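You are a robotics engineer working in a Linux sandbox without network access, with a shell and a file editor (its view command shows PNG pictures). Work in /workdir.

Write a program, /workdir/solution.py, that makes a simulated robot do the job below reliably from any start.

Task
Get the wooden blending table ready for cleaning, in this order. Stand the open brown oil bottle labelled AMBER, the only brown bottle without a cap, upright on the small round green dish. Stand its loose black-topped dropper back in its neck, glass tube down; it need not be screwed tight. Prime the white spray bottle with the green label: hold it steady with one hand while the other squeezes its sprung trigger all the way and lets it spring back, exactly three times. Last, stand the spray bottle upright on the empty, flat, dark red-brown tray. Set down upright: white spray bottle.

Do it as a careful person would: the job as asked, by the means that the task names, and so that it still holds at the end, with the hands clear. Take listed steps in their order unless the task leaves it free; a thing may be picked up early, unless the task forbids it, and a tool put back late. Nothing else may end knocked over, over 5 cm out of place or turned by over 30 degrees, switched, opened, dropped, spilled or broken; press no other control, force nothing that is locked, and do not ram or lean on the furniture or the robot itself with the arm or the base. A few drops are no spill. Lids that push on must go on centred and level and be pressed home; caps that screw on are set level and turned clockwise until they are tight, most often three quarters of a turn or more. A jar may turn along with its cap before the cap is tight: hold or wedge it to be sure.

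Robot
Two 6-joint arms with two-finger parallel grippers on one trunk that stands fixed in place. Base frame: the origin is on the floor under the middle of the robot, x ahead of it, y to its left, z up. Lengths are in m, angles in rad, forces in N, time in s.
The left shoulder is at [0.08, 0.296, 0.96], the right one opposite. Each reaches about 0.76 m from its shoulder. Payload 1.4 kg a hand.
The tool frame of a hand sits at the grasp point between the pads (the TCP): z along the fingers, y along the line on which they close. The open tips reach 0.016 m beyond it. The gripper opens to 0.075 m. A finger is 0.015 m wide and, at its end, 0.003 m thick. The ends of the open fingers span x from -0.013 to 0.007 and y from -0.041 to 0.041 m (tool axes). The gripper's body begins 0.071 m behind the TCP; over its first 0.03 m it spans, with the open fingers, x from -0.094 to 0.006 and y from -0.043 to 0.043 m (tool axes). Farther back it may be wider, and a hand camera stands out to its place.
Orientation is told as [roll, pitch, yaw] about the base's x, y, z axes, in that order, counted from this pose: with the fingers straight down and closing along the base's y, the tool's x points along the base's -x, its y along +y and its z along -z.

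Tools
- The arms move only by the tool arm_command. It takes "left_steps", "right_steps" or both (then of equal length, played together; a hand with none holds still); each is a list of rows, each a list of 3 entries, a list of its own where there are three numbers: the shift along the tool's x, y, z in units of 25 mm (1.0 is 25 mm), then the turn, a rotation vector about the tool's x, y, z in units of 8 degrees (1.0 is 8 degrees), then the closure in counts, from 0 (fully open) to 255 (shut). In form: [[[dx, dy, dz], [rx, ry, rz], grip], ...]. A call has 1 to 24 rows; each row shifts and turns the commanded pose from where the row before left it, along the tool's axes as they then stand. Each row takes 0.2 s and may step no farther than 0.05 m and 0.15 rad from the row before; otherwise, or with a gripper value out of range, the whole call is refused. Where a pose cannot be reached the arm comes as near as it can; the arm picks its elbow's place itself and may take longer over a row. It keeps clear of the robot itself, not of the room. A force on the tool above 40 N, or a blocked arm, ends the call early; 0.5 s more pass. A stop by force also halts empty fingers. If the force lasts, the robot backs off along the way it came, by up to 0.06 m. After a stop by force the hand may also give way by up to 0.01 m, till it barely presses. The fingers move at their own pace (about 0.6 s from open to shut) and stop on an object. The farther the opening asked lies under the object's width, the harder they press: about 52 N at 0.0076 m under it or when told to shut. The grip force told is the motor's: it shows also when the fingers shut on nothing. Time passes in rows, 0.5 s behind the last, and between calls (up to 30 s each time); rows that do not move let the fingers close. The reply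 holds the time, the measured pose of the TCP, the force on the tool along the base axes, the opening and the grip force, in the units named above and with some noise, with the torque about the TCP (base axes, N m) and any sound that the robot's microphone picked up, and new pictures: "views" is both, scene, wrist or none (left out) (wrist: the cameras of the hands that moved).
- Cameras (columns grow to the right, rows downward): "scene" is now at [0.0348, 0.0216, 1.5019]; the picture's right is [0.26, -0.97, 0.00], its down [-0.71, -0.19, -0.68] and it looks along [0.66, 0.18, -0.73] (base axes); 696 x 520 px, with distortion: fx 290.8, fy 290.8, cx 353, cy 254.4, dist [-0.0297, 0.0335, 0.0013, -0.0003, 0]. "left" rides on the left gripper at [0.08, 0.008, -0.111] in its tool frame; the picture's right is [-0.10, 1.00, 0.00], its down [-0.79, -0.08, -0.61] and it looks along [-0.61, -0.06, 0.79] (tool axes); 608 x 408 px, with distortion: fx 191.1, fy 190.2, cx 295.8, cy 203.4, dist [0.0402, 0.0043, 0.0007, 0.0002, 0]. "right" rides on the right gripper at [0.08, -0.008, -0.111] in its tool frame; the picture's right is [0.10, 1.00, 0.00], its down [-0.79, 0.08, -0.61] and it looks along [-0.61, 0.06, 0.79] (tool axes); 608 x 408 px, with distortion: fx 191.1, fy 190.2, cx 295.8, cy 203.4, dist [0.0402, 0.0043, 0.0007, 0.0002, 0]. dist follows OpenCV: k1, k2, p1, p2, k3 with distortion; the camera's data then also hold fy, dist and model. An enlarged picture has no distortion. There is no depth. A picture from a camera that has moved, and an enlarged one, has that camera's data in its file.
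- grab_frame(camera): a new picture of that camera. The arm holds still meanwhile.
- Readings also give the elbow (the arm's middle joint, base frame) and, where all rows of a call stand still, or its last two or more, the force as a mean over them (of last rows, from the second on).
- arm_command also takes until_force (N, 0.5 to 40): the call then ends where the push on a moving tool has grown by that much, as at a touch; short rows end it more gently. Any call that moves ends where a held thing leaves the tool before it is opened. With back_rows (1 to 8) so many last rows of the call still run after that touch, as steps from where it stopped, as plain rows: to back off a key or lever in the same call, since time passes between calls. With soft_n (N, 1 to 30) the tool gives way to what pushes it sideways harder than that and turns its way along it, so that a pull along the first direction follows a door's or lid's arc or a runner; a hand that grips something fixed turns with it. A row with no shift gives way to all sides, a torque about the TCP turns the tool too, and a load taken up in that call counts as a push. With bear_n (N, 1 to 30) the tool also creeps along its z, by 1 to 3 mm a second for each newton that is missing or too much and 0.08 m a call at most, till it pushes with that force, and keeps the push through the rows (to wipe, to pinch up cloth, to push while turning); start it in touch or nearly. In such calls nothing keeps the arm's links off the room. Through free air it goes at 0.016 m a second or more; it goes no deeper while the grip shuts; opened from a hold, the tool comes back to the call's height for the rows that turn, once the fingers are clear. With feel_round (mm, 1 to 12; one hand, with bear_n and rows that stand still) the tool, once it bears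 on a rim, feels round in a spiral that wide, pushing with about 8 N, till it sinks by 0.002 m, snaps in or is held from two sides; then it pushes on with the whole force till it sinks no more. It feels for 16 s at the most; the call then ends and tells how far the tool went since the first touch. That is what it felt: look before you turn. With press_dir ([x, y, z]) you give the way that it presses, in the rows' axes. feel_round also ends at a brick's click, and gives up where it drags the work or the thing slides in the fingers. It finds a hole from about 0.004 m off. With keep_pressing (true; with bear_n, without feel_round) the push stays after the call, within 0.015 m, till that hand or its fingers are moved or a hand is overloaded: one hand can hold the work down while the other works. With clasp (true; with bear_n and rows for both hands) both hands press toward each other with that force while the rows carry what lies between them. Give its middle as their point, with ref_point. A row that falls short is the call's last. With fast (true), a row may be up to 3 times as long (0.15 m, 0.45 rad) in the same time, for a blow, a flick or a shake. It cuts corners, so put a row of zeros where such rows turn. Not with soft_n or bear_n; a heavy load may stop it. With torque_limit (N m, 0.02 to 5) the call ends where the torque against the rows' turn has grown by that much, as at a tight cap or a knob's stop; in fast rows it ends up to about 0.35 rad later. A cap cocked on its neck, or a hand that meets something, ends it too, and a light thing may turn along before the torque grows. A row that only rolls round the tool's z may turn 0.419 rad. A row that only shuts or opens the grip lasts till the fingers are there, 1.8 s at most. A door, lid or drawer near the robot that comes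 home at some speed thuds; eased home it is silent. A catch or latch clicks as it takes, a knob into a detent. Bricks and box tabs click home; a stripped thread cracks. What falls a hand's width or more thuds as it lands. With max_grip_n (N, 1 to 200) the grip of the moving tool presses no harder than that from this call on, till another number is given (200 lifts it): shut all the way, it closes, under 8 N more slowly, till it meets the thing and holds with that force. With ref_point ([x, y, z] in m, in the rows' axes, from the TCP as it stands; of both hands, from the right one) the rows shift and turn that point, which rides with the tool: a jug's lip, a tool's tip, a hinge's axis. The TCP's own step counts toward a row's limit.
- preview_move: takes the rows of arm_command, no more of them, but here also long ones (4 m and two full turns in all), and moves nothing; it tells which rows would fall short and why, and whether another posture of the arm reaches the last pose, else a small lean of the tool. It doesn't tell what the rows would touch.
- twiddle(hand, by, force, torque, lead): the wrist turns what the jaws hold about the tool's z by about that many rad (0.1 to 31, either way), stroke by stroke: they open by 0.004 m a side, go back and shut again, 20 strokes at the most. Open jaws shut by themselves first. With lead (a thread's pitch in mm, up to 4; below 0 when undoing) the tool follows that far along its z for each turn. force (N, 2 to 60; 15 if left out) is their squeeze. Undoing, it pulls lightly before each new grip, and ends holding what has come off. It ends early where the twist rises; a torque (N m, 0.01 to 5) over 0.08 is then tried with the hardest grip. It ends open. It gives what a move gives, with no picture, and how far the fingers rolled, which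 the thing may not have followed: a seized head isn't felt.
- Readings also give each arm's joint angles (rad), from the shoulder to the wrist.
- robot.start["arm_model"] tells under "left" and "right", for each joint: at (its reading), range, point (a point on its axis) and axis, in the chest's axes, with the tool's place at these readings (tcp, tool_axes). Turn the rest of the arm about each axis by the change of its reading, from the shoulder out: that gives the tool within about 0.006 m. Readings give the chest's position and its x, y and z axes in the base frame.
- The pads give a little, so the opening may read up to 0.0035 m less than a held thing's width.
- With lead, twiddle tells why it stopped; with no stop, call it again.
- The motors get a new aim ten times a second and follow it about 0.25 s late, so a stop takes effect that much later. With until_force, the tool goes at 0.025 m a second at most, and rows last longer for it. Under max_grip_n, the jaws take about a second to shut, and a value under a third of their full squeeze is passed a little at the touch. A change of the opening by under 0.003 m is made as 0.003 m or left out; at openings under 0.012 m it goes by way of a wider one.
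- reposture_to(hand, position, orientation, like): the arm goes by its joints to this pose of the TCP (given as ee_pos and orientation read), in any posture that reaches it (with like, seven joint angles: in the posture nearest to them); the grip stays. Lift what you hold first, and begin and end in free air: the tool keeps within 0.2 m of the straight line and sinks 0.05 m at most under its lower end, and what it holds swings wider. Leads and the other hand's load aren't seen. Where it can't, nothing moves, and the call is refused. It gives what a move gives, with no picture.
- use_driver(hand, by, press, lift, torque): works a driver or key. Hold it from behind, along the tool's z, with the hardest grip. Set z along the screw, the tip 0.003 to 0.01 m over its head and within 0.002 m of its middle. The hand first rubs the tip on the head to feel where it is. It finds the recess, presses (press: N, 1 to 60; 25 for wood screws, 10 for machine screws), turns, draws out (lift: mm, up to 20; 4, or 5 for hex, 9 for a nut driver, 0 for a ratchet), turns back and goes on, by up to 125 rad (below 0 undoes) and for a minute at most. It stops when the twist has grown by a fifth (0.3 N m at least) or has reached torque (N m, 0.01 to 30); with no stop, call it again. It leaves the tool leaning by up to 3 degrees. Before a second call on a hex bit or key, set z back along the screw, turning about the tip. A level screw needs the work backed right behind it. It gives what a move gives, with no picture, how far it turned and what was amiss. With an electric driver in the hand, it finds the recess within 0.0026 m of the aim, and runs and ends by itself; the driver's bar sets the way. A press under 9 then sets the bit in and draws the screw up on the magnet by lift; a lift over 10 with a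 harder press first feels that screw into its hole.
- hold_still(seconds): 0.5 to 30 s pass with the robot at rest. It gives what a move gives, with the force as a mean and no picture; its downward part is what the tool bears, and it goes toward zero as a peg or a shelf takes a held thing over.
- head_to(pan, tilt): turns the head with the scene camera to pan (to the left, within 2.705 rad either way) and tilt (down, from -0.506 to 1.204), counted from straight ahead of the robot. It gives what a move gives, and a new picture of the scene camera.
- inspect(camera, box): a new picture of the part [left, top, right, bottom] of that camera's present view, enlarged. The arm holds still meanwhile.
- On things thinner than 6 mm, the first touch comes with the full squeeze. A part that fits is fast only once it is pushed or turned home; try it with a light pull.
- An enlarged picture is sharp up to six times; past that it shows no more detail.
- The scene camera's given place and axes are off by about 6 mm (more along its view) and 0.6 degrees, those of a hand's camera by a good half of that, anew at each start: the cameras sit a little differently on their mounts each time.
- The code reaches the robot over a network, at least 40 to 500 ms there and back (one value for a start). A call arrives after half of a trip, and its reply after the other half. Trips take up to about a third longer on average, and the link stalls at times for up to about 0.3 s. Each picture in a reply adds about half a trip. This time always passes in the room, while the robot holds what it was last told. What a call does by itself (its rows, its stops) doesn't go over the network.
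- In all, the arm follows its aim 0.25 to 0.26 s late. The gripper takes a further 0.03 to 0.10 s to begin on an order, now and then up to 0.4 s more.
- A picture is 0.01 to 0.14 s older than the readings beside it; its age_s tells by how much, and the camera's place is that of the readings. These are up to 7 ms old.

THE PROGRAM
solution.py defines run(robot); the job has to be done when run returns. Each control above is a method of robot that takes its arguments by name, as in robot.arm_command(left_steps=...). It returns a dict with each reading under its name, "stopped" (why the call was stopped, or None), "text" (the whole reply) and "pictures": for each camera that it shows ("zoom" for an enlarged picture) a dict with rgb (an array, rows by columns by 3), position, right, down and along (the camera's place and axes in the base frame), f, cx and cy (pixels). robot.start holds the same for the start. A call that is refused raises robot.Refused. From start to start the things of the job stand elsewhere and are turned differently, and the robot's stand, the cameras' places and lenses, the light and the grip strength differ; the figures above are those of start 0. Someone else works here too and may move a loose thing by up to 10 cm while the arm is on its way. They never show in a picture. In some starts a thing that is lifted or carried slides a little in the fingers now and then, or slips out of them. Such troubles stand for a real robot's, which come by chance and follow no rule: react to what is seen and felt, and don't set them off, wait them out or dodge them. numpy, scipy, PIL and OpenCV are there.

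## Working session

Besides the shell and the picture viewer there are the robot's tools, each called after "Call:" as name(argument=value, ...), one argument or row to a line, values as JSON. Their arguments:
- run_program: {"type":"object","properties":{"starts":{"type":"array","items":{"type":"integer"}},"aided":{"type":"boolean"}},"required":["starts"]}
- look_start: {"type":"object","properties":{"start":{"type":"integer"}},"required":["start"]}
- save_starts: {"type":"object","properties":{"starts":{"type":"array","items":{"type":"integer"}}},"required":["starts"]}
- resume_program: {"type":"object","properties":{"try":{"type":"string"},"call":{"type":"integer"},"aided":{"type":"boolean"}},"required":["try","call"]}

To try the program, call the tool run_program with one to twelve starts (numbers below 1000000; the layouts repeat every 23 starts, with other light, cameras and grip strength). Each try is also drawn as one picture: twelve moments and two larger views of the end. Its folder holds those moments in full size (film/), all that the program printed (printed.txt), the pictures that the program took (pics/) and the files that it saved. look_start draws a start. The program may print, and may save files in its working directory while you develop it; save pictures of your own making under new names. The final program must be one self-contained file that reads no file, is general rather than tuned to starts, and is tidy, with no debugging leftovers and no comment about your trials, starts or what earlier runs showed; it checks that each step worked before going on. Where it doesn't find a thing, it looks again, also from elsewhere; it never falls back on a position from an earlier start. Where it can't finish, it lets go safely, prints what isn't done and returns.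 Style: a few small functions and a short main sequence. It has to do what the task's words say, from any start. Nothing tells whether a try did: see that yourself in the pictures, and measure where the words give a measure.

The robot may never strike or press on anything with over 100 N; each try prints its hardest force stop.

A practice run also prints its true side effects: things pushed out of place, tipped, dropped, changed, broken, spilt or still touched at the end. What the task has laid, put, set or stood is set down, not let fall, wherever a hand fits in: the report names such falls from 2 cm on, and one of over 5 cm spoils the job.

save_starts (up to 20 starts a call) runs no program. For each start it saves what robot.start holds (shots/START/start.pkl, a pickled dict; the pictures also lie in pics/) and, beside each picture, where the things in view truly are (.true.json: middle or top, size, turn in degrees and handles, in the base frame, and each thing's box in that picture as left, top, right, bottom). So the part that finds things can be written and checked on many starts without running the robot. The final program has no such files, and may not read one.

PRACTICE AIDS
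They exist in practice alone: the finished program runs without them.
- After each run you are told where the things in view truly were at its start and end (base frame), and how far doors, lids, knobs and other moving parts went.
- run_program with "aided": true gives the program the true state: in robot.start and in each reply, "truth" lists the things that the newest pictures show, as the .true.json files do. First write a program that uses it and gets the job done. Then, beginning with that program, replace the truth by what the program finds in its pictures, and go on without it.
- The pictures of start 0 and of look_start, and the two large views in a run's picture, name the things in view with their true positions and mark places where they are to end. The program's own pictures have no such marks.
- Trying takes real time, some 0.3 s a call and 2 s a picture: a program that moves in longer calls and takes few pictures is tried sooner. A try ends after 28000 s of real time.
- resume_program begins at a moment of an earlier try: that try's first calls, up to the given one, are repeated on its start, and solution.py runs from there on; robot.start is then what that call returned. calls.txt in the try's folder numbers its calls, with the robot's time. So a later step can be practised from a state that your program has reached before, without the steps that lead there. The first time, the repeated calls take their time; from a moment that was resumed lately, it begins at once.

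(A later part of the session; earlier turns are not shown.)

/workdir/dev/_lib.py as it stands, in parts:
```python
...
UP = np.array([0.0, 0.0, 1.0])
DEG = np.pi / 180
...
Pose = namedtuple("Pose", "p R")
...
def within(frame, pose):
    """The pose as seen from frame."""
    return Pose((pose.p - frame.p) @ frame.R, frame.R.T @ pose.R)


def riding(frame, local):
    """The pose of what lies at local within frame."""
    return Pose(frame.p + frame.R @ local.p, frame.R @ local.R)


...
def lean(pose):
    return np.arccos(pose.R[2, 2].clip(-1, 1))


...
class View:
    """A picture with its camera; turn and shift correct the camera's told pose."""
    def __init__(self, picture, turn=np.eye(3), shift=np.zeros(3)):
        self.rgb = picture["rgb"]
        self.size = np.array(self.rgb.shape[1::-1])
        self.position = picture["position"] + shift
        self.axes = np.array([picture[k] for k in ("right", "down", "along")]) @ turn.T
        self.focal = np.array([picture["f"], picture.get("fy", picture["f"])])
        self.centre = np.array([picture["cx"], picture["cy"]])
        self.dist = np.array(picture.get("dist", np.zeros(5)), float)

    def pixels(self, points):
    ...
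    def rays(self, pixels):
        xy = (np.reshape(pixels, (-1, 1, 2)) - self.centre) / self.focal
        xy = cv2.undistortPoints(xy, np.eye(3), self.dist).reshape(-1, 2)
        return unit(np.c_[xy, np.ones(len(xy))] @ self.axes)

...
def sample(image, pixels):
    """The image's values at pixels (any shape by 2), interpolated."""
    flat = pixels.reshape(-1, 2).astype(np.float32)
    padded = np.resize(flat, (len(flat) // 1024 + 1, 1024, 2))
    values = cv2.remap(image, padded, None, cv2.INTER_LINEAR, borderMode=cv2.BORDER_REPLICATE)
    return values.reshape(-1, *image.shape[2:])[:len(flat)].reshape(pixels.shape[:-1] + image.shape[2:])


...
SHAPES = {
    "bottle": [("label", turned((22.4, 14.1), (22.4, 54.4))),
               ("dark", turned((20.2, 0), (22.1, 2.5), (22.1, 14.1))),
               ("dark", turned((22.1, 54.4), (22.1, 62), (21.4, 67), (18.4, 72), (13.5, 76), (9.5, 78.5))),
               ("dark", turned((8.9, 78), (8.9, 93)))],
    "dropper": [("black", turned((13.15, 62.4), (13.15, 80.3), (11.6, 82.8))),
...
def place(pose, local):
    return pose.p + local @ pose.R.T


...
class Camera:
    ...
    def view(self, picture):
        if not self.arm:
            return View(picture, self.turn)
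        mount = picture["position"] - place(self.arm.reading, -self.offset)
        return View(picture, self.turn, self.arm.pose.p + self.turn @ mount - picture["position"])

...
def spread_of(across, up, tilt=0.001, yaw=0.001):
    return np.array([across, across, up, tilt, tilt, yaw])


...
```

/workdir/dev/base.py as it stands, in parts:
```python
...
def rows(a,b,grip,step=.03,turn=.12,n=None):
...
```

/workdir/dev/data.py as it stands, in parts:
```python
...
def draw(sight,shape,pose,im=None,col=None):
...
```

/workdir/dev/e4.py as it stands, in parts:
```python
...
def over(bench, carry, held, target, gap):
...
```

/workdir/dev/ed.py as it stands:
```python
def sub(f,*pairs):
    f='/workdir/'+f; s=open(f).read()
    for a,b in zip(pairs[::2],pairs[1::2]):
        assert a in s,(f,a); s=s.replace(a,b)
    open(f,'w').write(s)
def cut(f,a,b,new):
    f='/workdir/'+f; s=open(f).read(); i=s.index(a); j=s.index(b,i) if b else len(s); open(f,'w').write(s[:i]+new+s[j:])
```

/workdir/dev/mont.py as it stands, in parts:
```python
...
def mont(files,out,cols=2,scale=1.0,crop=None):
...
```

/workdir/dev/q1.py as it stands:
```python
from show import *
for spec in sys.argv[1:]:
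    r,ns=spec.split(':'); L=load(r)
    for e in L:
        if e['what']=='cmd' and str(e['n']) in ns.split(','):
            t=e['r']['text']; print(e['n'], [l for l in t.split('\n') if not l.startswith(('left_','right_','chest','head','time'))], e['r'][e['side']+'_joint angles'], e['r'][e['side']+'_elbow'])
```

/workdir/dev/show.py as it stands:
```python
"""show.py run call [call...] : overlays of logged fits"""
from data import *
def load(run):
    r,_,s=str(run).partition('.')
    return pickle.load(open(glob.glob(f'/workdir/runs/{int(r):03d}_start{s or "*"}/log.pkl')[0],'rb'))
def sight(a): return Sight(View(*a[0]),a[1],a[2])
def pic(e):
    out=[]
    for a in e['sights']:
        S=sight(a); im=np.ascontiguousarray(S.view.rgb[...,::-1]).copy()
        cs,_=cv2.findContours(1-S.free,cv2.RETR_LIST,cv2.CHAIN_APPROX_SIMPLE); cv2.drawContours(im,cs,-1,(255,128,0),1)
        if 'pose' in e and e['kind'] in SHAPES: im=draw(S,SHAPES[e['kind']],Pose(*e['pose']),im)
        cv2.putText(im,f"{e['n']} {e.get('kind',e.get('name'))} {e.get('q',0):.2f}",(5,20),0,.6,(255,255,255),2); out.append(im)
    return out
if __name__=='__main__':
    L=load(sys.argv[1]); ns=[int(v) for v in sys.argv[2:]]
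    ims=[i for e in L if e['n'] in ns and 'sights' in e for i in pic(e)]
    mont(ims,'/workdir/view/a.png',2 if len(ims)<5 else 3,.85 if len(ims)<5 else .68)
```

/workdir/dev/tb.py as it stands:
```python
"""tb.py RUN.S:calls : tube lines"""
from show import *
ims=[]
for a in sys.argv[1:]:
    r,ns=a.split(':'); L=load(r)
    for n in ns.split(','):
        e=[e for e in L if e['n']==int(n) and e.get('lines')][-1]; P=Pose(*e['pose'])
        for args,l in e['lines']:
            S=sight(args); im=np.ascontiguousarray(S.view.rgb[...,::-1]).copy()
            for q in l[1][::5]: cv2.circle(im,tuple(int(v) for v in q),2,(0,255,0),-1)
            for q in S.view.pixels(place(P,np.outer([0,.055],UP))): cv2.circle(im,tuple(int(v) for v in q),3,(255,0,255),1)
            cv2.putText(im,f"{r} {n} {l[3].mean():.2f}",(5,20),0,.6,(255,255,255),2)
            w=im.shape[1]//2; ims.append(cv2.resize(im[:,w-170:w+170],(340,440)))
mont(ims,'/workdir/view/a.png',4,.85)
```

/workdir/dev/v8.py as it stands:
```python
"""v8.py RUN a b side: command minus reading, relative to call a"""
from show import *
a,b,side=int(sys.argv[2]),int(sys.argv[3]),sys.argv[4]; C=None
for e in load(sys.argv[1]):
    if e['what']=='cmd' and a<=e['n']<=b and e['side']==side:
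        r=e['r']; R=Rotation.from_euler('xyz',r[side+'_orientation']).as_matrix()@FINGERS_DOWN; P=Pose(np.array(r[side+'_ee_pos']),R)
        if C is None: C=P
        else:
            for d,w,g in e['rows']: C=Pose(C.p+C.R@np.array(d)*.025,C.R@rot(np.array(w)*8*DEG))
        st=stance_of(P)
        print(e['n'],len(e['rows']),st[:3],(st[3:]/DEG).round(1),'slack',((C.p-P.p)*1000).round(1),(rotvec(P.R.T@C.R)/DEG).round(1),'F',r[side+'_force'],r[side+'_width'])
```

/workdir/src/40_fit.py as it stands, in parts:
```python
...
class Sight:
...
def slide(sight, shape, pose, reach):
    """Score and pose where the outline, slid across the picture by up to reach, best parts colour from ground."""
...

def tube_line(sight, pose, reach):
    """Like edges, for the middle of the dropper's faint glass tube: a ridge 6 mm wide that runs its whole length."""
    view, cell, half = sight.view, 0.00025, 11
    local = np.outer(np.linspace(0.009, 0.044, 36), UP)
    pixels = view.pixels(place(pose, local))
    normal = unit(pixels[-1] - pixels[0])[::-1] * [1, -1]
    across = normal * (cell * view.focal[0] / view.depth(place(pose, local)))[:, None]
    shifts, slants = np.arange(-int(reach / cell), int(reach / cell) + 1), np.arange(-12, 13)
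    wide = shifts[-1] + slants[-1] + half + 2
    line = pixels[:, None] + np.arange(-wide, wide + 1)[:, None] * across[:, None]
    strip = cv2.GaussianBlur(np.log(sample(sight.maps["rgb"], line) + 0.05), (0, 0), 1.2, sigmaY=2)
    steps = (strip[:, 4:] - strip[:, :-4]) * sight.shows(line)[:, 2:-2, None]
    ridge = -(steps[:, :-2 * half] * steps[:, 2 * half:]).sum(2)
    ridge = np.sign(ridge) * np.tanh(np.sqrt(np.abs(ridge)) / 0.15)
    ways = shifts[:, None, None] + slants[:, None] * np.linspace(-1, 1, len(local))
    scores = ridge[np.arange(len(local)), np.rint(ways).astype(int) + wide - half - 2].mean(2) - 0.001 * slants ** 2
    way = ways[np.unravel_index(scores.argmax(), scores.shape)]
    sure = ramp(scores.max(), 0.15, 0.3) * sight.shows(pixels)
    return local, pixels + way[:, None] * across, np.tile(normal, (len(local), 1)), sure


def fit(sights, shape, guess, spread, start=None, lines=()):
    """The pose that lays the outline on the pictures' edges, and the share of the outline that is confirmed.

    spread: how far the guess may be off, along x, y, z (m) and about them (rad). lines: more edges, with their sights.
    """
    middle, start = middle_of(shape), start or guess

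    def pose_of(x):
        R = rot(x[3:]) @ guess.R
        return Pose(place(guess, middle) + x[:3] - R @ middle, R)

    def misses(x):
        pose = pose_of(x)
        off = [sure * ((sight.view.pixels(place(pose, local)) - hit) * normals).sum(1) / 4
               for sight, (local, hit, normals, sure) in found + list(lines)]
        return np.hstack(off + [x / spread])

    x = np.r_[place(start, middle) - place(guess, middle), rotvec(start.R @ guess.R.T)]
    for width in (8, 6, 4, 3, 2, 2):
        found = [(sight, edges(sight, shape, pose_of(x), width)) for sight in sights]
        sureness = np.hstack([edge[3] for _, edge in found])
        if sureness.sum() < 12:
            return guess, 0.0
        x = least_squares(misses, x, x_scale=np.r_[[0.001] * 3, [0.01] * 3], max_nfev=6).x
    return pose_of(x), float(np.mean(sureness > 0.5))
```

View /workdir/view/a.png

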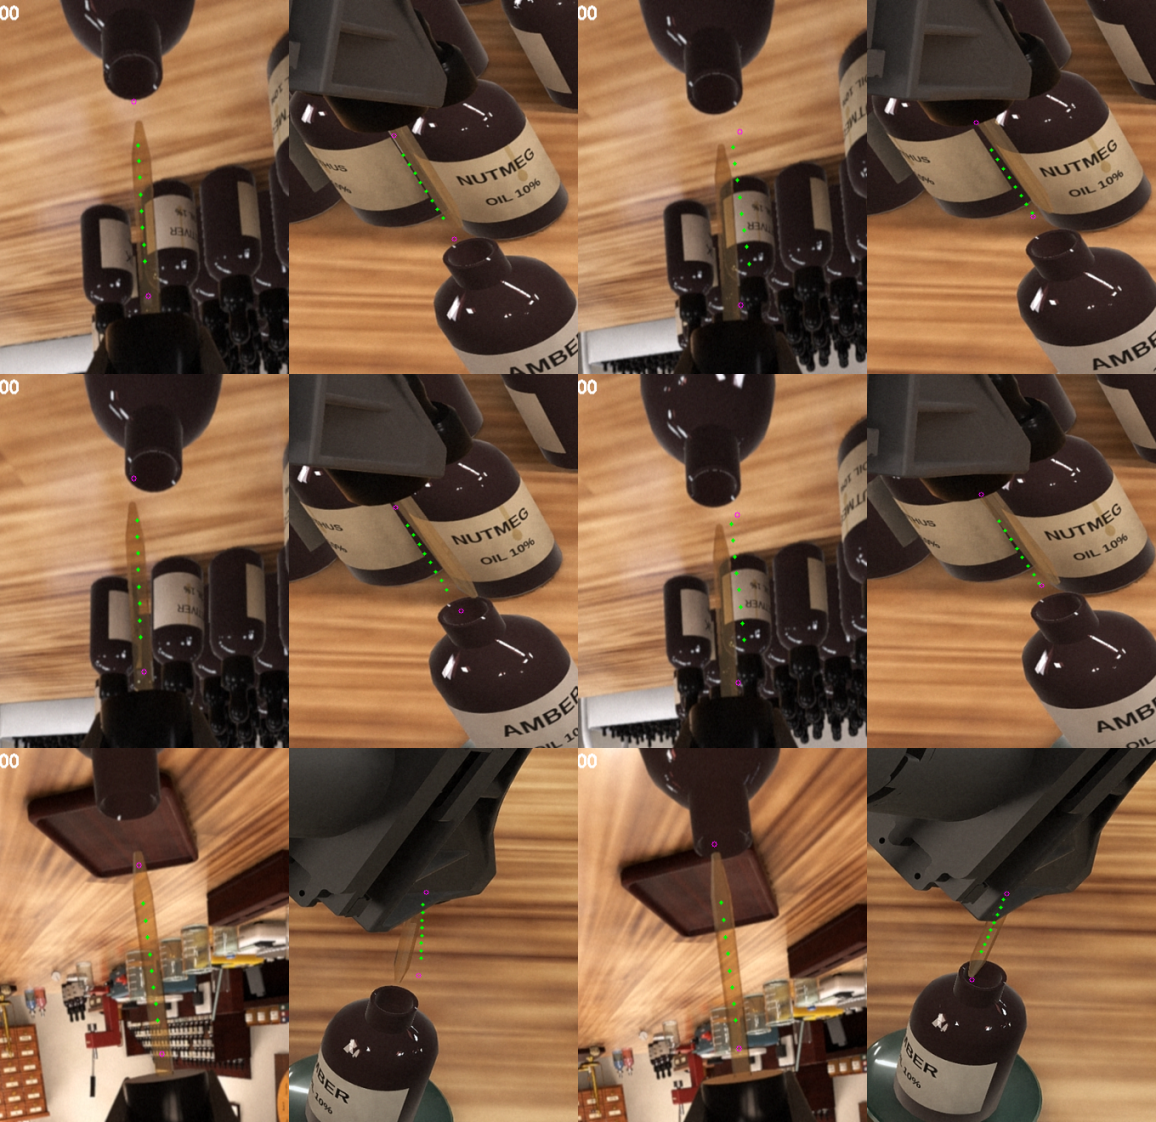

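```bash
cd /workdir
cd dev && cat > tb2.py <<'E'
"""backdrop subtraction offline"""
from show import *
def cases(runs):
    for f in sorted(sum([glob.glob(f'/workdir/runs/{r:03d}_*/log.pkl') for r in runs],[])):
        L=pickle.load(open(f,'rb')); back=None; name=f.split('/')[-2][1:].replace('_start','.'); k=0
        for i,e in enumerate(L):
            if e['what']=='locate' and e['kind']=='bottle' and e['sights'][0][0][0]['position'][2]>1.4 and not k:
                if any(x['what']=='state' for x in L[i:i+6]) and e['q']>.4 and np.linalg.norm(e['pose'][0][:2]-np.array(e['truth']['dish'][0]['centre'][:2]))<.035: back=e
            if e.get('lines') and back: k+=1; yield name,k,e,back,L[i-1]
if __name__=='__main__':
    ims=[]
    for name,k,e,back,_ in cases(eval(sys.argv[1])):
        if k!=1: continue
        S=sight(e['lines'][1][0]); B=sight(back['sights'][0]); P=Pose(*e['pose'])
        c=S.view.pixels(place(P,.022*UP)); px=np.stack(np.meshgrid(np.arange(-60,60),np.arange(-80,80)),-1)+c
        bp=B.view.pixels(S.view.position+S.view.rays(px)).reshape(px.shape)
        a,b=sample(S.maps['rgb'],px),sample(B.maps['rgb'],bp)
        d=np.log(a+.05)-np.log(b+.05); d-=np.median(d,(0,1))
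        im=np.vstack([sample(S.view.rgb,px),(128+300*d).clip(0,255).astype(np.uint8)])[...,::-1].copy(); cv2.putText(im,name,(3,14),0,.45,(255,255,255),1); ims.append(im)
    mont(ims,'/workdir/view/a.png',10,.95)
E
python tb2.py '[20,21,22,23,24]'
```

```text
(no output)
```

View /workdir/view/a.png

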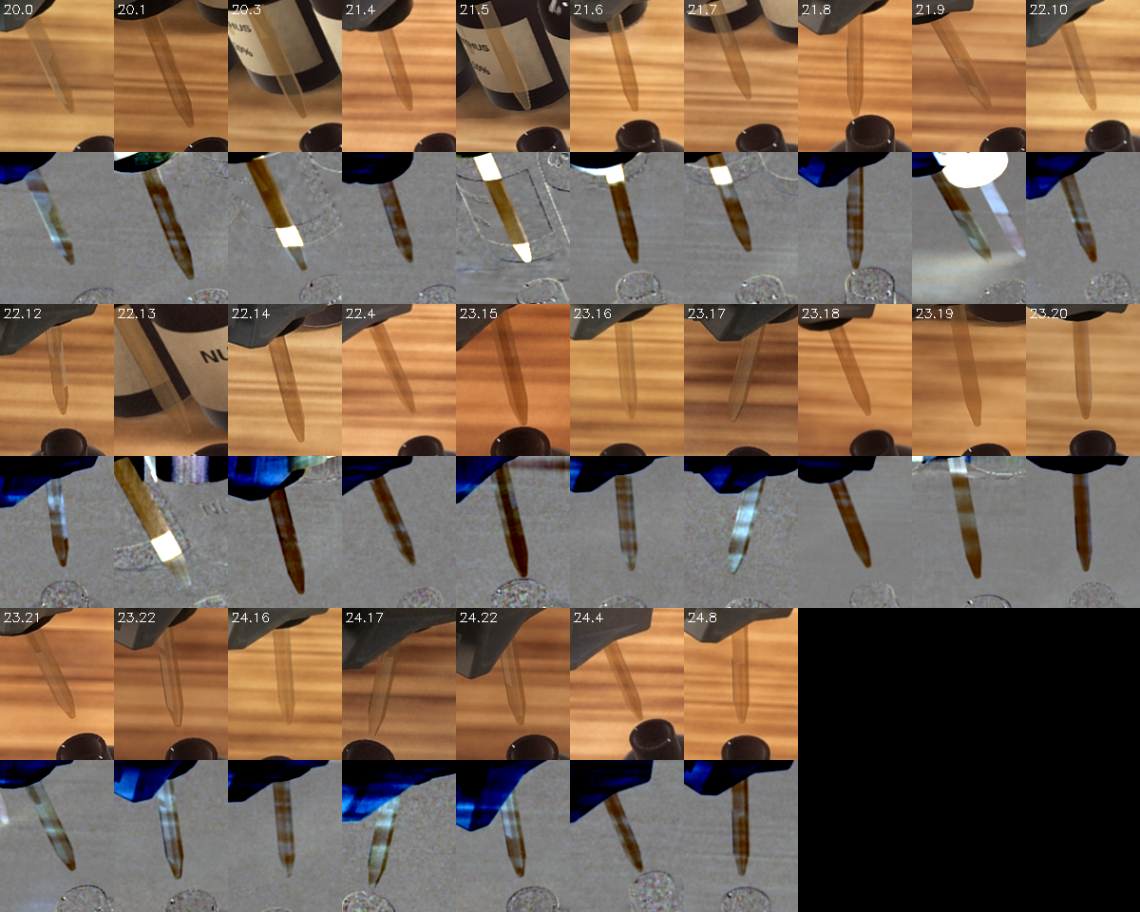

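```bash
cd /workdir && for d in runs/02[0-4]*; do echo -n "${d:6:2}.${d##*start} "; grep -m1 'tube px' $d/log.txt | sed 's/.*px//; s/sure.*//' | tr '\n' ' '; grep -B3 -m1 'tube px' $d/log.txt | grep 'fit dropper' | tail -1 | sed 's/.*lean//' | tr '\n' ' '; grep -m1 'PLAN dropper' $d/log.txt | awk '{printf $9" "}'; grep 'REL est' $d/log.txt | grep -E ' (10|11)[0-9]\.[0-9]*\]' | tail -1 | sed 's/.*err//'; done 2>&1 | cut -c1-100
```

```text
20.0 grep: runs/020_start0/log.txt: No such file or directory
grep: runs/020_start0/log.txt: No such file or directory
grep: runs/020_start0/log.txt: No such file or directory
grep: runs/020_start0/log.txt: No such file or directory
20.1 grep: runs/020_start1/log.txt: No such file or directory
grep: runs/020_start1/log.txt: No such file or directory
grep: runs/020_start1/log.txt: No such file or directory
grep: runs/020_start1/log.txt: No such file or directory
20.2 grep: runs/020_start2/log.txt: No such file or directory
grep: runs/020_start2/log.txt: No such file or directory
grep: runs/020_start2/log.txt: No such file or directory
grep: runs/020_start2/log.txt: No such file or directory
20.3 grep: runs/020_start3/log.txt: No such file or directory
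grep: runs/020_start3/log.txt: No such file or directory
grep: runs/020_start3/log.txt: No such file or directory
grep: runs/020_start3/log.txt: No such file or directory
21.4  [4.5 0.9]   3.9/5 p30  [ 0.  -1.  -2.7]
21.5  [-4.6 -0.9]   0.3/0 p35  [ 0.3 -0.2 -3.6]
21.6  [-0.9 -0.9]   1.0/1 p35  [ 1.4  0.  -3.3]
21.7  [-18.2 -21.4]   1.5/2 p35  [ 1.6  0.1 -3.2]
21.8  [-0.9 -0.9]   1.1/1 p30  [ 0.  -0.5 -2.8]
21.9  [3.8 0. ]   0.6/1 p45  [-1.5 -0.6 -2.2]
22.10  [0.9 0.9]   1.7/1 p35  [ 0.9 -1.1 -2.8]
22.12  [-0.9 -0.9]   2.7/2 p35  [-0.4  0.2 -3.1]
22.13  [-1.  1.]   1.0/1 p45  [-1.1 -0.1 -3.1]
22.14  [24.6 29.7]   0.2/1 p35  [ 1.8  0.5 -2.3]
22.4  [0. 0.]   1.4/2 p35  [ 0.9 -0.4 -3.2]
22.8 23.15  [0. 0.]   2.1/1 p35  [ 0.9  0.2 -2.9]
23.16  [0. 0.]   3.0/1 p35  [ 3.4 -0.2 -4.9]
23.17  [0. 0.]   4.4/0 p25  [-0.8  1.6 -1.3]
23.18  [0. 0.]   2.6/3 p45  [ 0.3 -0.2 -2.6]
23.19  [0. 0.]   1.0/1 p30  [-0.1 -0.4 -2.4]
23.20  [-1.9 -1.9]   1.3/0 p40  [ 0.3  0.  -2.9]
23.21  [-2.9 -1. ]   0.3/1 p45  [-0.  -0.8 -3.3]
23.22  [0. 0.]   2.9/1 p35  [ 0.3  0.1 -2.3]
24.13  [-4.8 -4.9]   0.6/0 p45  [ 1.8 -2.  -2.7]
24.16  [0.  3.5]   2.0/1 p35  [ 1.3 -0.2 -3.1]
24.17  [0. 0.]   6.8/3 p25  [  5.3 -10.9  -1.9]
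24.22  [ 2.7 -4.3]   1.6/1 p30  [ 0.6 -0.6 -2.2]
24.4  [ 0.9 -0.9]   2.9/2 p35  [-0.3  0.9 -1.9]
24.8  [0. 0.]   3.0/1 p35  [ 0.2  0.2 -2.8]
```

```bash
cd /workdir && python - <<'E'
import sys; sys.path.insert(0,'dev')
from ed import *
sub('src/40_fit.py',
'''def tube_line(sight, pose, reach):
    """Like edges, for the middle of the dropper's faint glass tube: a ridge 6 mm wide that runs its whole length."""''',
'''def tube_line(sight, backdrop, pose, reach):
    """Like edges, for the middle of the dropper's faint glass tube: a ridge 6 mm wide that the backdrop lacks."""''',
'''    strip = cv2.GaussianBlur(np.log(sample(sight.maps["rgb"], line) + 0.05), (0, 0), 1.2, sigmaY=2)
''','''    behind = sample(backdrop.maps["rgb"], backdrop.view.pixels(view.position + view.rays(line)).reshape(line.shape))
    strip = cv2.GaussianBlur(np.log((sample(sight.maps["rgb"], line) + 0.05) / (behind + 0.05)), (0, 0), 1.2, sigmaY=2)
''')
E
cd dev && cat > tb3.py <<'E'
from tb2 import *
def cam(e): V=View(*e['sights'][0][0]); return Pose(V.position,V.axes.T)
ims=[]; rows=[]; last=None
CFG=[(.03,1),(.02,2),(.012,2),(.012,3),(.007,3)]
for name,k,e,back,prev in cases([20,21,22,23,24]):
    if k>4 or name=='21.9': continue
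    if name!=last:
        L=load(name); first=next(x for x in L if x['what']=='fit' and x['kind']=='dropper'); local=within(cam(first),Pose(*first['guess'])); last=name
    W=sight(e['sights'][0]); S=sight(e['lines'][1][0]); B=sight(back['sights'][0]); guess=riding(cam(e),local); sh=SHAPES['dropper']
    T=e['truth']; nb=min(T['bottle'],key=lambda t:np.linalg.norm(t['centre']-back['pose'][0])); nd=min(T['dropper'],key=lambda t:np.linalg.norm(t['centre']-guess.p-.055*UP))
    off=back['pose'][0]+.0465*UP-nb['centre']; out=[]
    for tilt,w in CFG:
        sp=spread_of(.004,.02,tilt)
        p0=fit([W],sh,guess,sp,slide(W,sh,guess,.018)[1])[0]
        l=tube_line(S,B,p0,.01); p=fit([W],sh,guess,sp,p0,[(S,(*l[:3],w*l[3]))])[0]
        res=((l[1]-S.view.pixels(place(p,l[0])))*l[2]).sum(1)
        err=(place(p,.055*UP)-off-nd['centre'])*1000; out.append((np.hypot(*err[:2]),abs(lean(p)/DEG-nd['tilt']),np.abs(res[0]),np.abs(res[-1])))
    rows.append(out)
    if k==1 or np.max(out[2][:2])>2: print(name,k,'sure',l[3].mean().round(2),np.round(out[0],1),np.round(out[2],1),nd['tilt'])
    if k==1:
        im=np.ascontiguousarray(S.view.rgb[...,::-1]).copy()
        for q in l[1][::5]: cv2.circle(im,tuple(int(v) for v in q),1,(0,255,0),-1)
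        c=S.view.pixels(place(p,.022*UP)).astype(int); im=cv2.getRectSubPix(im,(120,160),tuple(map(float,c))); cv2.putText(im,name,(3,14),0,.45,(255,255,255),1); ims.append(im)
R=np.array(rows)
for c,m,x in zip(CFG,R.mean(0),np.percentile(R,95,0)): print(c,m.round(2),x.round(1))
mont(ims,'/workdir/view/a.png',9,1)
E
python tb3.py
```

```text
20.0 1 sure 1.0 [1.5 0.6 1.4 1.5] [1.5 0.6 1.4 1.5] 1
20.1 1 sure 1.0 [0.2 0.5 0.1 0.1] [0.1 1.  0.  0.1] 1
20.3 1 sure 1.0 [1.  0.4 0.3 0.4] [1.4 0.5 0.  0. ] 1
21.4 1 sure 1.0 [1.1 0.9 0.2 0.6] [3.1 2.6 0.8 0.7] 5
21.4 2 sure 1.0 [1.4 0.9 0.1 0.3] [3.3 2.9 0.9 0.8] 0
21.4 3 sure 1.0 [1.4 0.4 0.1 0.5] [3.2 2.2 0.8 0.8] 1
21.4 4 sure 1.0 [1.2 1.4 0.  0.5] [2.8 3.4 0.8 0.8] 0
21.5 1 sure 1.0 [3.3 0.  5.7 7.3] [3.3 0.  5.7 7.3] 0
21.5 2 sure 1.0 [3.  0.3 2.5 5.2] [3.  0.3 2.5 5.2] 1
21.6 1 sure 1.0 [0.6 0.  0.1 0.2] [1. 1. 0. 0.] 1
21.6 3 sure 1.0 [2.2 0.4 4.2 4.4] [2.2 0.4 4.2 4.4] 2
21.7 1 sure 1.0 [0.4 0.6 0.  0. ] [0.4 0.7 0.2 0.2] 2
21.8 1 sure 1.0 [5.1 0.6 9.3 9.6] [5.1 0.6 9.3 9.6] 1
21.8 2 sure 1.0 [ 6.   1.5 10.7 11.1] [ 6.   1.5 10.7 11.1] 0
22.10 1 sure 1.0 [1.5 0.9 0.4 0.4] [1.9 0.1 0.4 0.5] 1
22.10 2 sure 1.0 [1.6 0.2 0.9 1. ] [2.4 0.5 0.7 0.8] 1
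22.10 4 sure 1.0 [1.3 1.  0.3 0.3] [2.1 0.3 0.7 0.7] 2
22.12 1 sure 1.0 [0.6 0.8 2.1 2.4] [0.8 0.3 1.2 1.3] 2
22.13 1 sure 1.0 [0.7 0.3 0.9 1.1] [1.3 1.  0.3 0.4] 1
22.13 2 sure 1.0 [0.7 0.7 1.9 2.3] [2.3 0.7 0.9 0.9] 2
22.14 1 sure 1.0 [1.1 0.2 0.4 0.5] [1.3 0.3 0.1 0.2] 1
22.14 2 sure 1.0 [4.  1.6 0.6 0.8] [3.5 0.8 0.5 0.6] 6
22.14 3 sure 1.0 [2.6 1.  0.3 0.4] [2.3 0.  0.1 0.2] 2
22.4 1 sure 1.0 [0.5 0.8 5.1 4. ] [0.5 0.8 5.1 4. ] 2
23.15 1 sure 1.0 [0.3 0.1 0.2 0.2] [0.7 0.2 0.  0. ] 1
23.16 1 sure 1.0 [3.9 0.5 0.7 2.2] [3.9 0.5 0.7 2.2] 1
23.16 2 sure 1.0 [7.  1.5 7.6 9.4] [7.  1.5 7.6 9.4] 3
23.17 1 sure 0.97 [ 5.8  0.8 11.6 15.3] [ 5.8  0.8 11.6 15.3] 0
23.17 2 sure 0.89 [ 8.4  0.1 14.7 15.4] [ 8.4  0.1 14.7 15.4] 4
23.18 1 sure 1.0 [0.9 1.3 0.1 0.2] [1.5 1.6 0.3 0.3] 3
23.18 2 sure 1.0 [1.4 0.8 0.2 0.3] [2.  1.7 0.3 0.4] 0
23.19 1 sure 1.0 [4.  0.4 6.5 6.8] [4.  0.4 6.5 6.8] 1
23.19 2 sure 1.0 [4.6 0.1 9.4 9.8] [4.6 0.1 9.4 9.8] 1
23.20 1 sure 1.0 [0.6 0.  0.7 0.7] [0.6 0.  0.7 0.7] 0
23.21 1 sure 0.94 [0.1 0.3 0.  0.1] [0.5 0.3 0.2 0.1] 1
23.22 1 sure 1.0 [2.  0.6 1.5 3.2] [2.  0.6 1.5 3.2] 1
23.22 2 sure 0.83 [2.9 0.5 3.8 7.2] [2.9 0.5 3.8 7.2] 1
24.16 1 sure 1.0 [1.7 0.4 0.2 0.3] [2.3 0.2 0.1 0.1] 1
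24.16 2 sure 1.0 [1.4 1.  0.1 0.1] [2.  0.9 0.3 0.3] 2
24.16 3 sure 1.0 [1.4 1.3 0.3 0.3] [2.1 0.5 0.3 0.3] 2
24.17 1 sure 0.7 [2.6 0.7 1.2 1.6] [2.4 1.5 0.8 1.2] 3
24.17 2 sure 0.24 [3.9 0.4 1.4 2.4] [4.5 0.6 0.5 2. ] 7
24.17 3 sure 0.25 [4.  0.1 1.4 2.5] [4.2 0.7 1.1 2.6] 6
24.17 4 sure 0.53 [3.4 1.1 2.2 3.5] [3.3 1.1 1.3 2.9] 1
24.22 1 sure 0.81 [0.1 0.2 0.7 1.3] [0.2 0.4 0.5 0.8] 1
24.4 1 sure 0.94 [0.7 0.6 0.3 0. ] [0.8 0.8 0.4 0.5] 2
24.8 1 sure 1.0 [2.8 0.1 7.9 6.7] [2.8 0.1 7.9 6.7] 1
24.8 2 sure 1.0 [2.6 0.  7.1 7.4] [2.6 0.  7.1 7.4] 1
24.8 3 sure 1.0 [2.6 0.4 7.8 8.1] [2.6 0.4 7.8 8.1] 1
(0.03, 1) [1.75 0.65 2.05 2.32] [5.2 1.5 9.3 9.7]
(0.02, 2) [1.84 0.63 1.92 2.12] [5.2 1.5 9.3 9.7]
(0.012, 2) [2.   0.67 1.99 2.2 ] [5.2 1.7 9.3 9.7]
(0.012, 3) [1.97 0.66 1.89 2.07] [5.2 1.7 9.3 9.7]
(0.007, 3) [2.2  0.72 2.   2.2 ] [5.8 2.  9.3 9.7]
```

View /workdir/view/a.png

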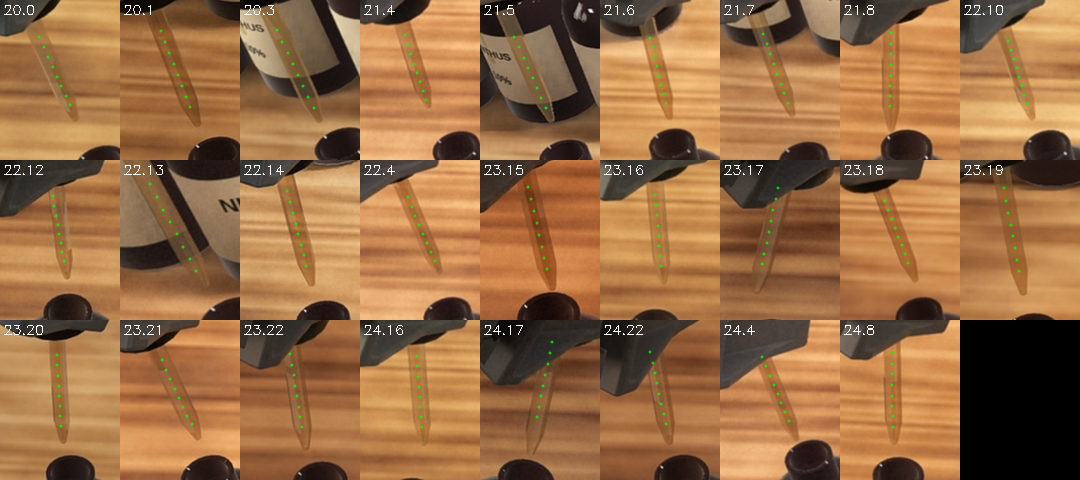

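```bash
cd /workdir/dev && cat > tb4.py <<'E'
from tb2 import *
def cam(e): V=View(*e['sights'][0][0]); return Pose(V.position,V.axes.T)
ims=[]; last=None
for name,k,e,back,prev in cases([21,23,24]):
    if k!=1 or name not in('21.8','23.19','24.8','21.5'): continue
    L=load(name); first=next(x for x in L if x['what']=='fit' and x['kind']=='dropper'); local=within(cam(first),Pose(*first['guess']))
    W=sight(e['sights'][0]); guess=riding(cam(e),local); sh=SHAPES['dropper']
    sc,st=slide(W,sh,guess,.018); p,q=fit([W],sh,guess,spread_of(.004,.02,.03),st)
    print(name,sc,(st.p-guess.p)*1000,q,(p.p-guess.p)*1000, (e['pose'][0]-guess.p)*1000, e['q'])
    ims+=[draw(W,sh,x,np.ascontiguousarray(W.view.rgb[...,::-1]).copy()) for x in (guess,st)]
mont(ims,'/workdir/view/a.png',4,.45)
E
python tb4.py
```

```text
21.5 0.9563854512046366 [0. 0. 0.] 0.8811881188118812 [0. 0. 0.] [-4.558 -0.188 -0.01 ] 0.8712871287128713
21.8 0.9589705025708234 [0. 0. 0.] 0.8653846153846154 [0. 0. 0.] [-4.862  2.651 -0.193] 0.9326923076923077
23.19 0.8496443606339967 [0. 0. 0.] 0.9278350515463918 [ 0.  0. -0.] [-3.458  1.3   -0.412] 0.9166666666666666
24.8 0.8230774448468134 [0. 0. 0.] 0.54 [0. 0. 0.] [-1.945  2.372 -0.335] 0.79
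```

View /workdir/view/a.png

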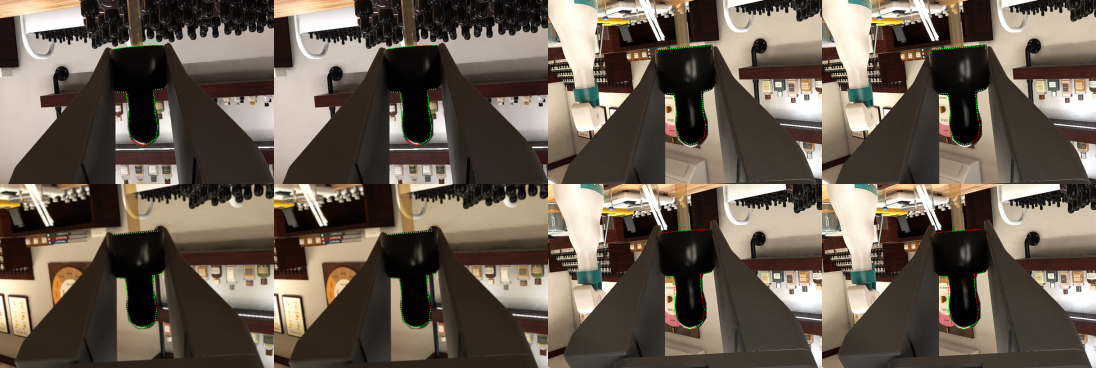

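```bash
cd /workdir && python - <<'E'
import sys; sys.path.insert(0,'dev')
from ed import *
sub('src/40_fit.py','''        x = least_squares(misses, x, x_scale=np.r_[[0.001] * 3, [0.01] * 3], max_nfev=6).x
''','''        now = misses(x)
        slopes = np.stack([misses(x + step) - now for step in 1e-5 * np.eye(6)], 1) / 1e-5
        x = x - np.linalg.lstsq(slopes, now, rcond=None)[0]
''')
E
cd dev; sed -i 's/^    if k==1 or np.max(out\[2\]\[:2\])>2: print/    if np.max(out[1][:2])>2: print/; s/np.round(out\[2\],1)/np.round(out[1],1)/; s/^CFG=.*/CFG=[(.03,1),(.03,2),(.05,2),(.02,2),(.012,3)]/' tb3.py; python tb3.py; cat redo.py req.py | head -40
```

```text
22.14 2 sure 1.0 [4.  1.6 0.6 0.8] [3.7 1.4 0.3 0.4] 6
22.14 3 sure 1.0 [2.6 1.  0.3 0.4] [2.5 0.9 0.1 0.2] 2
23.16 1 sure 1.0 [2.8 0.1 0.4 0.4] [2.6 0.  0.2 0.2] 1
23.16 2 sure 1.0 [3.9 2.  0.6 0.8] [3.7 2.4 0.4 0.4] 3
23.17 1 sure 1.0 [0.8 1.4 0.8 1. ] [1.2 2.  0.3 0.4] 0
24.17 1 sure 0.86 [2.6 0.6 1.2 1.5] [2.1 0.3 0.5 0.6] 3
24.17 2 sure 0.21 [3.9 0.4 1.4 2.4] [2.9 0.9 0.6 1. ] 7
24.17 3 sure 0.3 [3.9 0.2 1.4 2.5] [2.6 1.5 0.5 0.9] 6
(0.03, 1) [1.07 0.7  0.56 0.79] [3.3 1.4 1.9 2.4]
(0.03, 2) [1.04 0.77 0.33 0.43] [2.6 1.5 1.  1.1]
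(0.05, 2) [1.02 0.84 0.3  0.4 ] [2.9 2.1 0.8 1.1]
(0.02, 2) [1.18 0.66 0.35 0.48] [3.  1.5 1.  1.4]
(0.012, 3) [1.36 0.67 0.29 0.39] [3.3 1.8 0.8 1.1]
"""redo.py RUN [kind] [calls...]: rerun logged locates with the present code"""
from show import *
import time
ims=[]; ns=[int(v) for v in sys.argv[3:]]
for e in load(sys.argv[1]):
    if e['what']=='locate' and e['kind']==sys.argv[2] and (e['n'] in ns if ns else e['k'].get('up')):
        S=sight(e['sights'][0]); g=Pose(*e['guess']); t=time.time(); P,q=locate(S,e['kind'],g,e['reach'],**e['k'])
        print(e['n'],f"q {e['q']:.2f}->{q:.2f}",((e['pose'][0]-g.p)*1000).round(1),((P.p-g.p)*1000).round(1),f'yaw {(yaw_of(P)-yaw_of(g))/DEG:.1f} {time.time()-t:.1f}s')
        im=draw(S,SHAPES[e['kind']],P); cv2.putText(im,f"{e['n']} {q:.2f}",(5,20),0,.6,(255,255,255),2); ims.append(im)
mont(ims[:9],'/workdir/view/a.png',3,.7)
"""req.py kind RUN.START...: rerun logged locates that were near the truth; print q and error changes"""
from show import *
from multiprocessing import Pool
H=dict(bottle=.0465, dish=.005, dropper=.055, spray=.135, tray=.006)
def job(a):
    kind,r=a; rows={}
    for e in load(r):
        if e['what']=='locate' and e['kind']==kind and e['truth'].get(kind):
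            t=min((np.array(t['centre'])-H[kind]*UP for t in e['truth'][kind]),key=lambda t:np.linalg.norm(t-e['guess'][0]))
            if np.linalg.norm(t-e['guess'][0])>.05: continue
            P,q=locate(sight(e['sights'][0]),kind,Pose(*e['guess']),e['reach'],**e['k'])
            rows.setdefault('W' if e['k'].get('up') else 'S',[]).append((e['q'],q,np.linalg.norm(P.p-e['pose'][0])*1000,e['n'],np.linalg.norm(P.p-t)*1000,np.linalg.norm(e['pose'][0]-t)*1000))
    out=r
    for k,v in sorted(rows.items()):
        v=np.array(v); out+=f"  {k} n{len(v)} q min {v[:,0].min():.2f}->{v[:,1].min():.2f}#{v[v[:,1].argmin(),3]:.0f} med {np.median(v[:,0]):.2f}->{np.median(v[:,1]):.2f} moved max {v[:,2].max():.1f}#{v[v[:,2].argmax(),3]:.0f} med {np.median(v[:,2]):.1f}"
    return out
if __name__=='__main__':
    with Pool(4) as p:
        for k in sys.argv[1].split(','): print(k); print('\n'.join(p.map(job,[(k,r) for r in sys.argv[2:]])))
```

```bash
cd /workdir/dev && time python req.py spray,bottle,dropper,dish,tray 24.4 24.8 24.22 23.15 23.19 | cut -c1-190
```

```text
spray
24.4  S n25 q min 0.63->0.63#46 med 0.67->0.67 moved max 0.0#293 med 0.0  W n8 q min 0.36->0.36#18 med 0.43->0.43 moved max 0.5#22 med 0.0
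24.8  S n29 q min 0.44->0.44#217 med 0.72->0.72 moved max 0.0#46 med 0.0  W n10 q min 0.29->0.29#19 med 0.57->0.57 moved max 0.4#249 med 0.0
24.22  S n32 q min 0.54->0.54#268 med 0.71->0.71 moved max 0.0#268 med 0.0  W n12 q min 0.33->0.33#241 med 0.44->0.45 moved max 10.7#221 med 0.2
23.15  S n22 q min 0.39->0.39#24 med 0.67->0.67 moved max 0.0#46 med 0.0  W n8 q min 0.42->0.41#269 med 0.50->0.49 moved max 1.2#265 med 0.0
23.19  S n15 q min 0.49->0.49#231 med 0.71->0.71 moved max 0.1#221 med 0.0  W n6 q min 0.45->0.45#138 med 0.47->0.47 moved max 0.2#156 med 0.0
bottle
24.4  S n7 q min 0.64->0.64#254 med 0.71->0.71 moved max 0.0#82 med 0.0  W n5 q min 0.47->0.47#94 med 0.70->0.70 moved max 0.0#94 med 0.0
24.8  S n9 q min 0.57->0.57#356 med 0.61->0.61 moved max 0.0#67 med 0.0  W n6 q min 0.43->0.43#73 med 0.71->0.71 moved max 0.0#69 med 0.0
24.22  S n8 q min 0.57->0.57#288 med 0.58->0.58 moved max 0.0#288 med 0.0  W n6 q min 0.46->0.44#93 med 0.71->0.72 moved max 0.8#86 med 0.0
23.15  S n8 q min 0.42->0.42#206 med 0.48->0.47 moved max 0.0#315 med 0.0  W n7 q min 0.44->0.44#72 med 0.88->0.88 moved max 0.0#72 med 0.0
23.19  S n6 q min 0.58->0.58#131 med 0.59->0.59 moved max 0.0#6 med 0.0  W n5 q min 0.52->0.52#19 med 0.58->0.58 moved max 0.1#14 med 0.0
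dropper
24.4  S n7 q min 0.60->0.60#196 med 0.73->0.73 moved max 0.0#321 med 0.0  W n2 q min 0.61->0.61#143 med 0.67->0.67 moved max 0.3#137 med 0.1
24.8  S n7 q min 0.68->0.68#240 med 0.70->0.70 moved max 0.0#298 med 0.0  W n2 q min 0.62->0.62#126 med 0.63->0.63 moved max 0.1#120 med 0.1
24.22  S n8 q min 0.56->0.56#337 med 0.57->0.57 moved max 0.0#77 med 0.0  W n2 q min 0.77->0.77#141 med 0.78->0.78 moved max 0.3#141 med 0.2
23.15  S n7 q min 0.70->0.70#314 med 0.88->0.88 moved max 0.0#121 med 0.0  W n2 q min 0.56->0.56#131 med 0.64->0.64 moved max 0.0#123 med 0.0
23.19  S n5 q min 0.77->0.77#188 med 0.77->0.77 moved max 0.0#249 med 0.0  W n2 q min 0.75->0.75#70 med 0.77->0.77 moved max 0.4#70 med 0.2
dish
24.4  S n7 q min 0.97->0.97#109 med 0.99->0.99 moved max 0.0#323 med 0.0  W n2 q min 0.68->0.68#119 med 0.70->0.70 moved max 0.0#111 med 0.0
24.8  S n8 q min 1.00->1.00#300 med 1.00->1.00 moved max 0.0#183 med 0.0  W n2 q min 0.69->0.69#102 med 0.75->0.75 moved max 0.0#102 med 0.0
24.22  S n9 q min 0.99->0.99#135 med 1.00->1.00 moved max 0.0#235 med 0.0  W n2 q min 0.83->0.83#123 med 0.84->0.84 moved max 0.0#123 med 0.0
23.15  S n7 q min 0.70->0.70#7 med 0.78->0.78 moved max 0.0#316 med 0.0  W n2 q min 0.81->0.81#104 med 0.87->0.87 moved max 0.0#104 med 0.0
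23.19  S n6 q min 0.85->0.85#39 med 0.87->0.87 moved max 0.0#132 med 0.0  W n3 q min 0.81->0.81#52 med 0.82->0.81 moved max 0.0#41 med 0.0
tray
24.4  S n7 q min 0.73->0.73#199 med 0.81->0.81 moved max 0.0#12 med 0.0
24.8  S n8 q min 0.74->0.74#115 med 0.75->0.75 moved max 0.0#335 med 0.0
24.22  S n9 q min 0.69->0.69#212 med 0.71->0.71 moved max 0.0#12 med 0.0
23.15  S n8 q min 0.37->0.38#293 med 0.51->0.51 moved max 0.1#8 med 0.0
23.19  S n6 q min 0.66->0.66#229 med 0.68->0.68 moved max 0.0#8 med 0.0
real	0m24.782s
user	0m43.985s
sys	0m1.097s
```

```bash
cd /workdir && awk -F'[# ]' '$2>=208 && $2<=262' runs/024_start22/log.txt | grep -v 'dropper\|locate bottle\|dish\|tray' | cut -c1-150; cd dev; python v8.py 24.22 213 232 left | cut -c1-120; python q1.py 24.22:222,223,224,225,226,227,228 | cut -c1-150; python redo.py 24.22 spray 217 221
```

```text
#208 t290   locate spray q0.74 -guess [-1.9 -0.1 -0.3] -true [-10.    9.7  -0.9] lean 0.1/0 yaw -46/-46
#212 t290 SURVEY unseen [] gone [] edge 0.385 clutter 27
#216 t303   locate spray q0.73 -guess [ 0.7  0.3 -0.3] -true [-9.4  9.9 -1.1] lean 0.2/0 yaw -46/-46
#218 t303   locate spray q0.54 -guess [ 11.7 -11.3   6. ] -true [ 1.6 -1.6  5.1] lean 0.1/0 yaw -46/-46
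#218 t303 HAND left shift [-18.    8.2  -4.5] turn [-0.6 -0.4  0.4]
#221 t307   locate spray q0.48 -guess [ 8.7 -7.8  8.8] -true [-1.4  1.9  7.9] lean 0.1/0 yaw -46/-46
#226 t317 SETBACK the left hand did not get to the spray
#232 t331   locate spray q0.76 -guess [ 4.1 -1.  -0.3] -true [-6.   8.6 -1.2] lean 0.2/0 yaw -46/-46
#236 t331 SURVEY unseen [] gone [] edge 0.385 clutter 28
#236 t331 PLAN spray -> None right z0.188 p0 h14->15 [ 0.601 -0.181] [ 0.545 -0.15 ]
#239 t341   locate spray q0.75 -guess [ 0.7 -0.1 -0.3] -true [-5.3  8.5 -1.5] lean 0.2/0 yaw -46/-46
#241 t341   locate spray q0.33 -guess [-8.1 -3.7 -3.2] -true [-14.1   4.9  -4.3] lean 0.2/0 yaw -46/-46
#241 t341 HAND right shift [-8.2  7.4  1.8] turn [ 0.3 -0.9  1.1]
#245 t346   locate spray q0.36 -guess [-0.5 -2.5 -1.7] -true [-6.5  6.1 -2.8] lean 0.2/0 yaw -46/-46
#250 t357 shut right 0.03 43.6 shift [-7.8  9.9  3.5] turn [ 0.2 -0.7  1.2]
#251 t357   locate spray q0.71 -guess [-0.1  0.1 -0.3] -true [-7.1  8.6 -1.4] lean 0.2/0 yaw -46/-47
#251 t357   fit spray q0.83 -guess [10.3 -3.2 -6.1] -true [ 2.9  5.5 -7.2] lean 0.3/0 yaw -47/-47
#251 t357   fit spray q0.83 -guess [10.3 -3.2 -6.1] -true [ 2.9  5.5 -7.2] lean 0.3/0 yaw -47/-47
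213 1 [0.223 0.405 1.15 ] [29.8 41. ] slack [0. 0. 0.] [0. 0. 0.] F [-0.9, 0.7, 1.1] 0.0751
214 10 [0.276 0.192 1.24 ] [-14.3  19.7] slack [ 2.4 -1.3  3.9] [-0.1 -0.8 -0.7] F [1.2, 2.7, -3.1] 0.0751
215 17 [ 0.529 -0.098  1.047] [-45.3  19.8] slack [-2.  -3.7 -5.5] [0.6 0.3 0.2] F [-5.7, 4.8, -2.1] 0.0751
219 2 [ 0.535 -0.113  1.047] [-46.3  19.9] slack [-0.4 -1.2 -5.8] [0.4 0.9 0.3] F [-6.1, 5.4, -1.6] 0.0751
222 8 [ 0.586 -0.16   1.027] [-46.6  20.4] slack [-0.6 -1.8 -8.1] [-0.   1.   0.3] F [-9.4, 7.9, -2.3] 0.0751
223 1 [ 0.586 -0.161  1.026] [-46.5  20.7] slack [-0.5 -2.  -9.3] [-0.2  0.8 -0. ] F [-10.6, 10.5, -3.8] 0.0751
224 5 [ 0.594 -0.169  1.013] [-46.5  20.9] slack [ 16.  -19.3 -16.6] [-0.4  0.3 -0.3] F [2.1, -1.7, 0.6] 0.0751
225 3 [ 0.595 -0.17   1.016] [-46.5  20.4] slack [ 32.5 -35.9 -27.2] [-0.6  0.4 -0.6] F [-2.9, 4.1, 1.1] 0.0751
226 3 [ 0.577 -0.155  0.999] [-46.5  22.8] slack [ 33.6 -33.7  -2.8] [-0.7 -2.  -0.4] F [11.0, -8.8, 1.5] 0.0751
227 1 [ 0.575 -0.154  0.993] [-46.4  23.6] slack [ 35.  -35.    3.9] [-0.7 -2.8 -0.3] F [-1.8, 2.2, -3.1] 0.0751
228 11 [ 0.512 -0.09   1.061] [-46.  22.] slack [ 32.4 -30.2 -14.3] [-0.2 -1.2 -0.3] F [7.7, -8.1, 2.9] 0.0751
229 15 [0.282 0.164 1.27 ] [-14.5  18.1] slack [ 30.1 -32.  -22.6] [-0.6 -0.2 -1.1] F [1.6, 1.8, -3.0] 0.0751
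230 10 [0.26  0.384 1.168] [30.5 39.3] slack [ 27.8 -34.  -29.1] [-0.2  1.  -0.3] F [2.4, -3.5, 2.5] 0.0751
222 ["left joints allow a turn about the tool's z of: [1.92, -2.094]"] [0.693, 1.004, 0.0, 0.607, 0.318, 1.454, -0.031] [0.2471, 0.1448, 1.1019]
223 ["left joints allow a turn about the tool's z of: [1.92, -2.094]"] [0.696, 1.011, 0.0, 0.593, 0.328, 1.463, -0.037] [0.2471, 0.1441, 1.0999]
224 ['left hand out of reach, approached as far as the arm can: row 3 (row 3: the arm is stretched; short by 0.013 m and 0.0 rad)', "left joints allow
225 ['left hand out of reach, approached as far as the arm can: row 1 (row 1: the arm is stretched; short by 0.005 m and 0.0 rad)', "left joints allow
226 ["left joints allow a turn about the tool's z of: [1.92, -2.094]"] [0.698, 0.941, 0.0, 0.803, 0.229, 1.463, -0.035] [0.239, 0.1499, 1.1159]
227 ["left joints allow a turn about the tool's z of: [1.92, -2.094]"] [0.698, 0.939, 0.0, 0.817, 0.229, 1.463, -0.035] [0.239, 0.1499, 1.1159]
228 ["left joints allow a turn about the tool's z of: [1.92, -2.094]"] [0.682, 0.469, 0.0, 1.356, 0.131, 1.456, -0.04] [0.1681, 0.212, 1.1951]
221 q 0.48->0.48 [ 8.7 -7.8  8.8] [ 3.1 -1.6  2. ] yaw -0.0 0.4s
```

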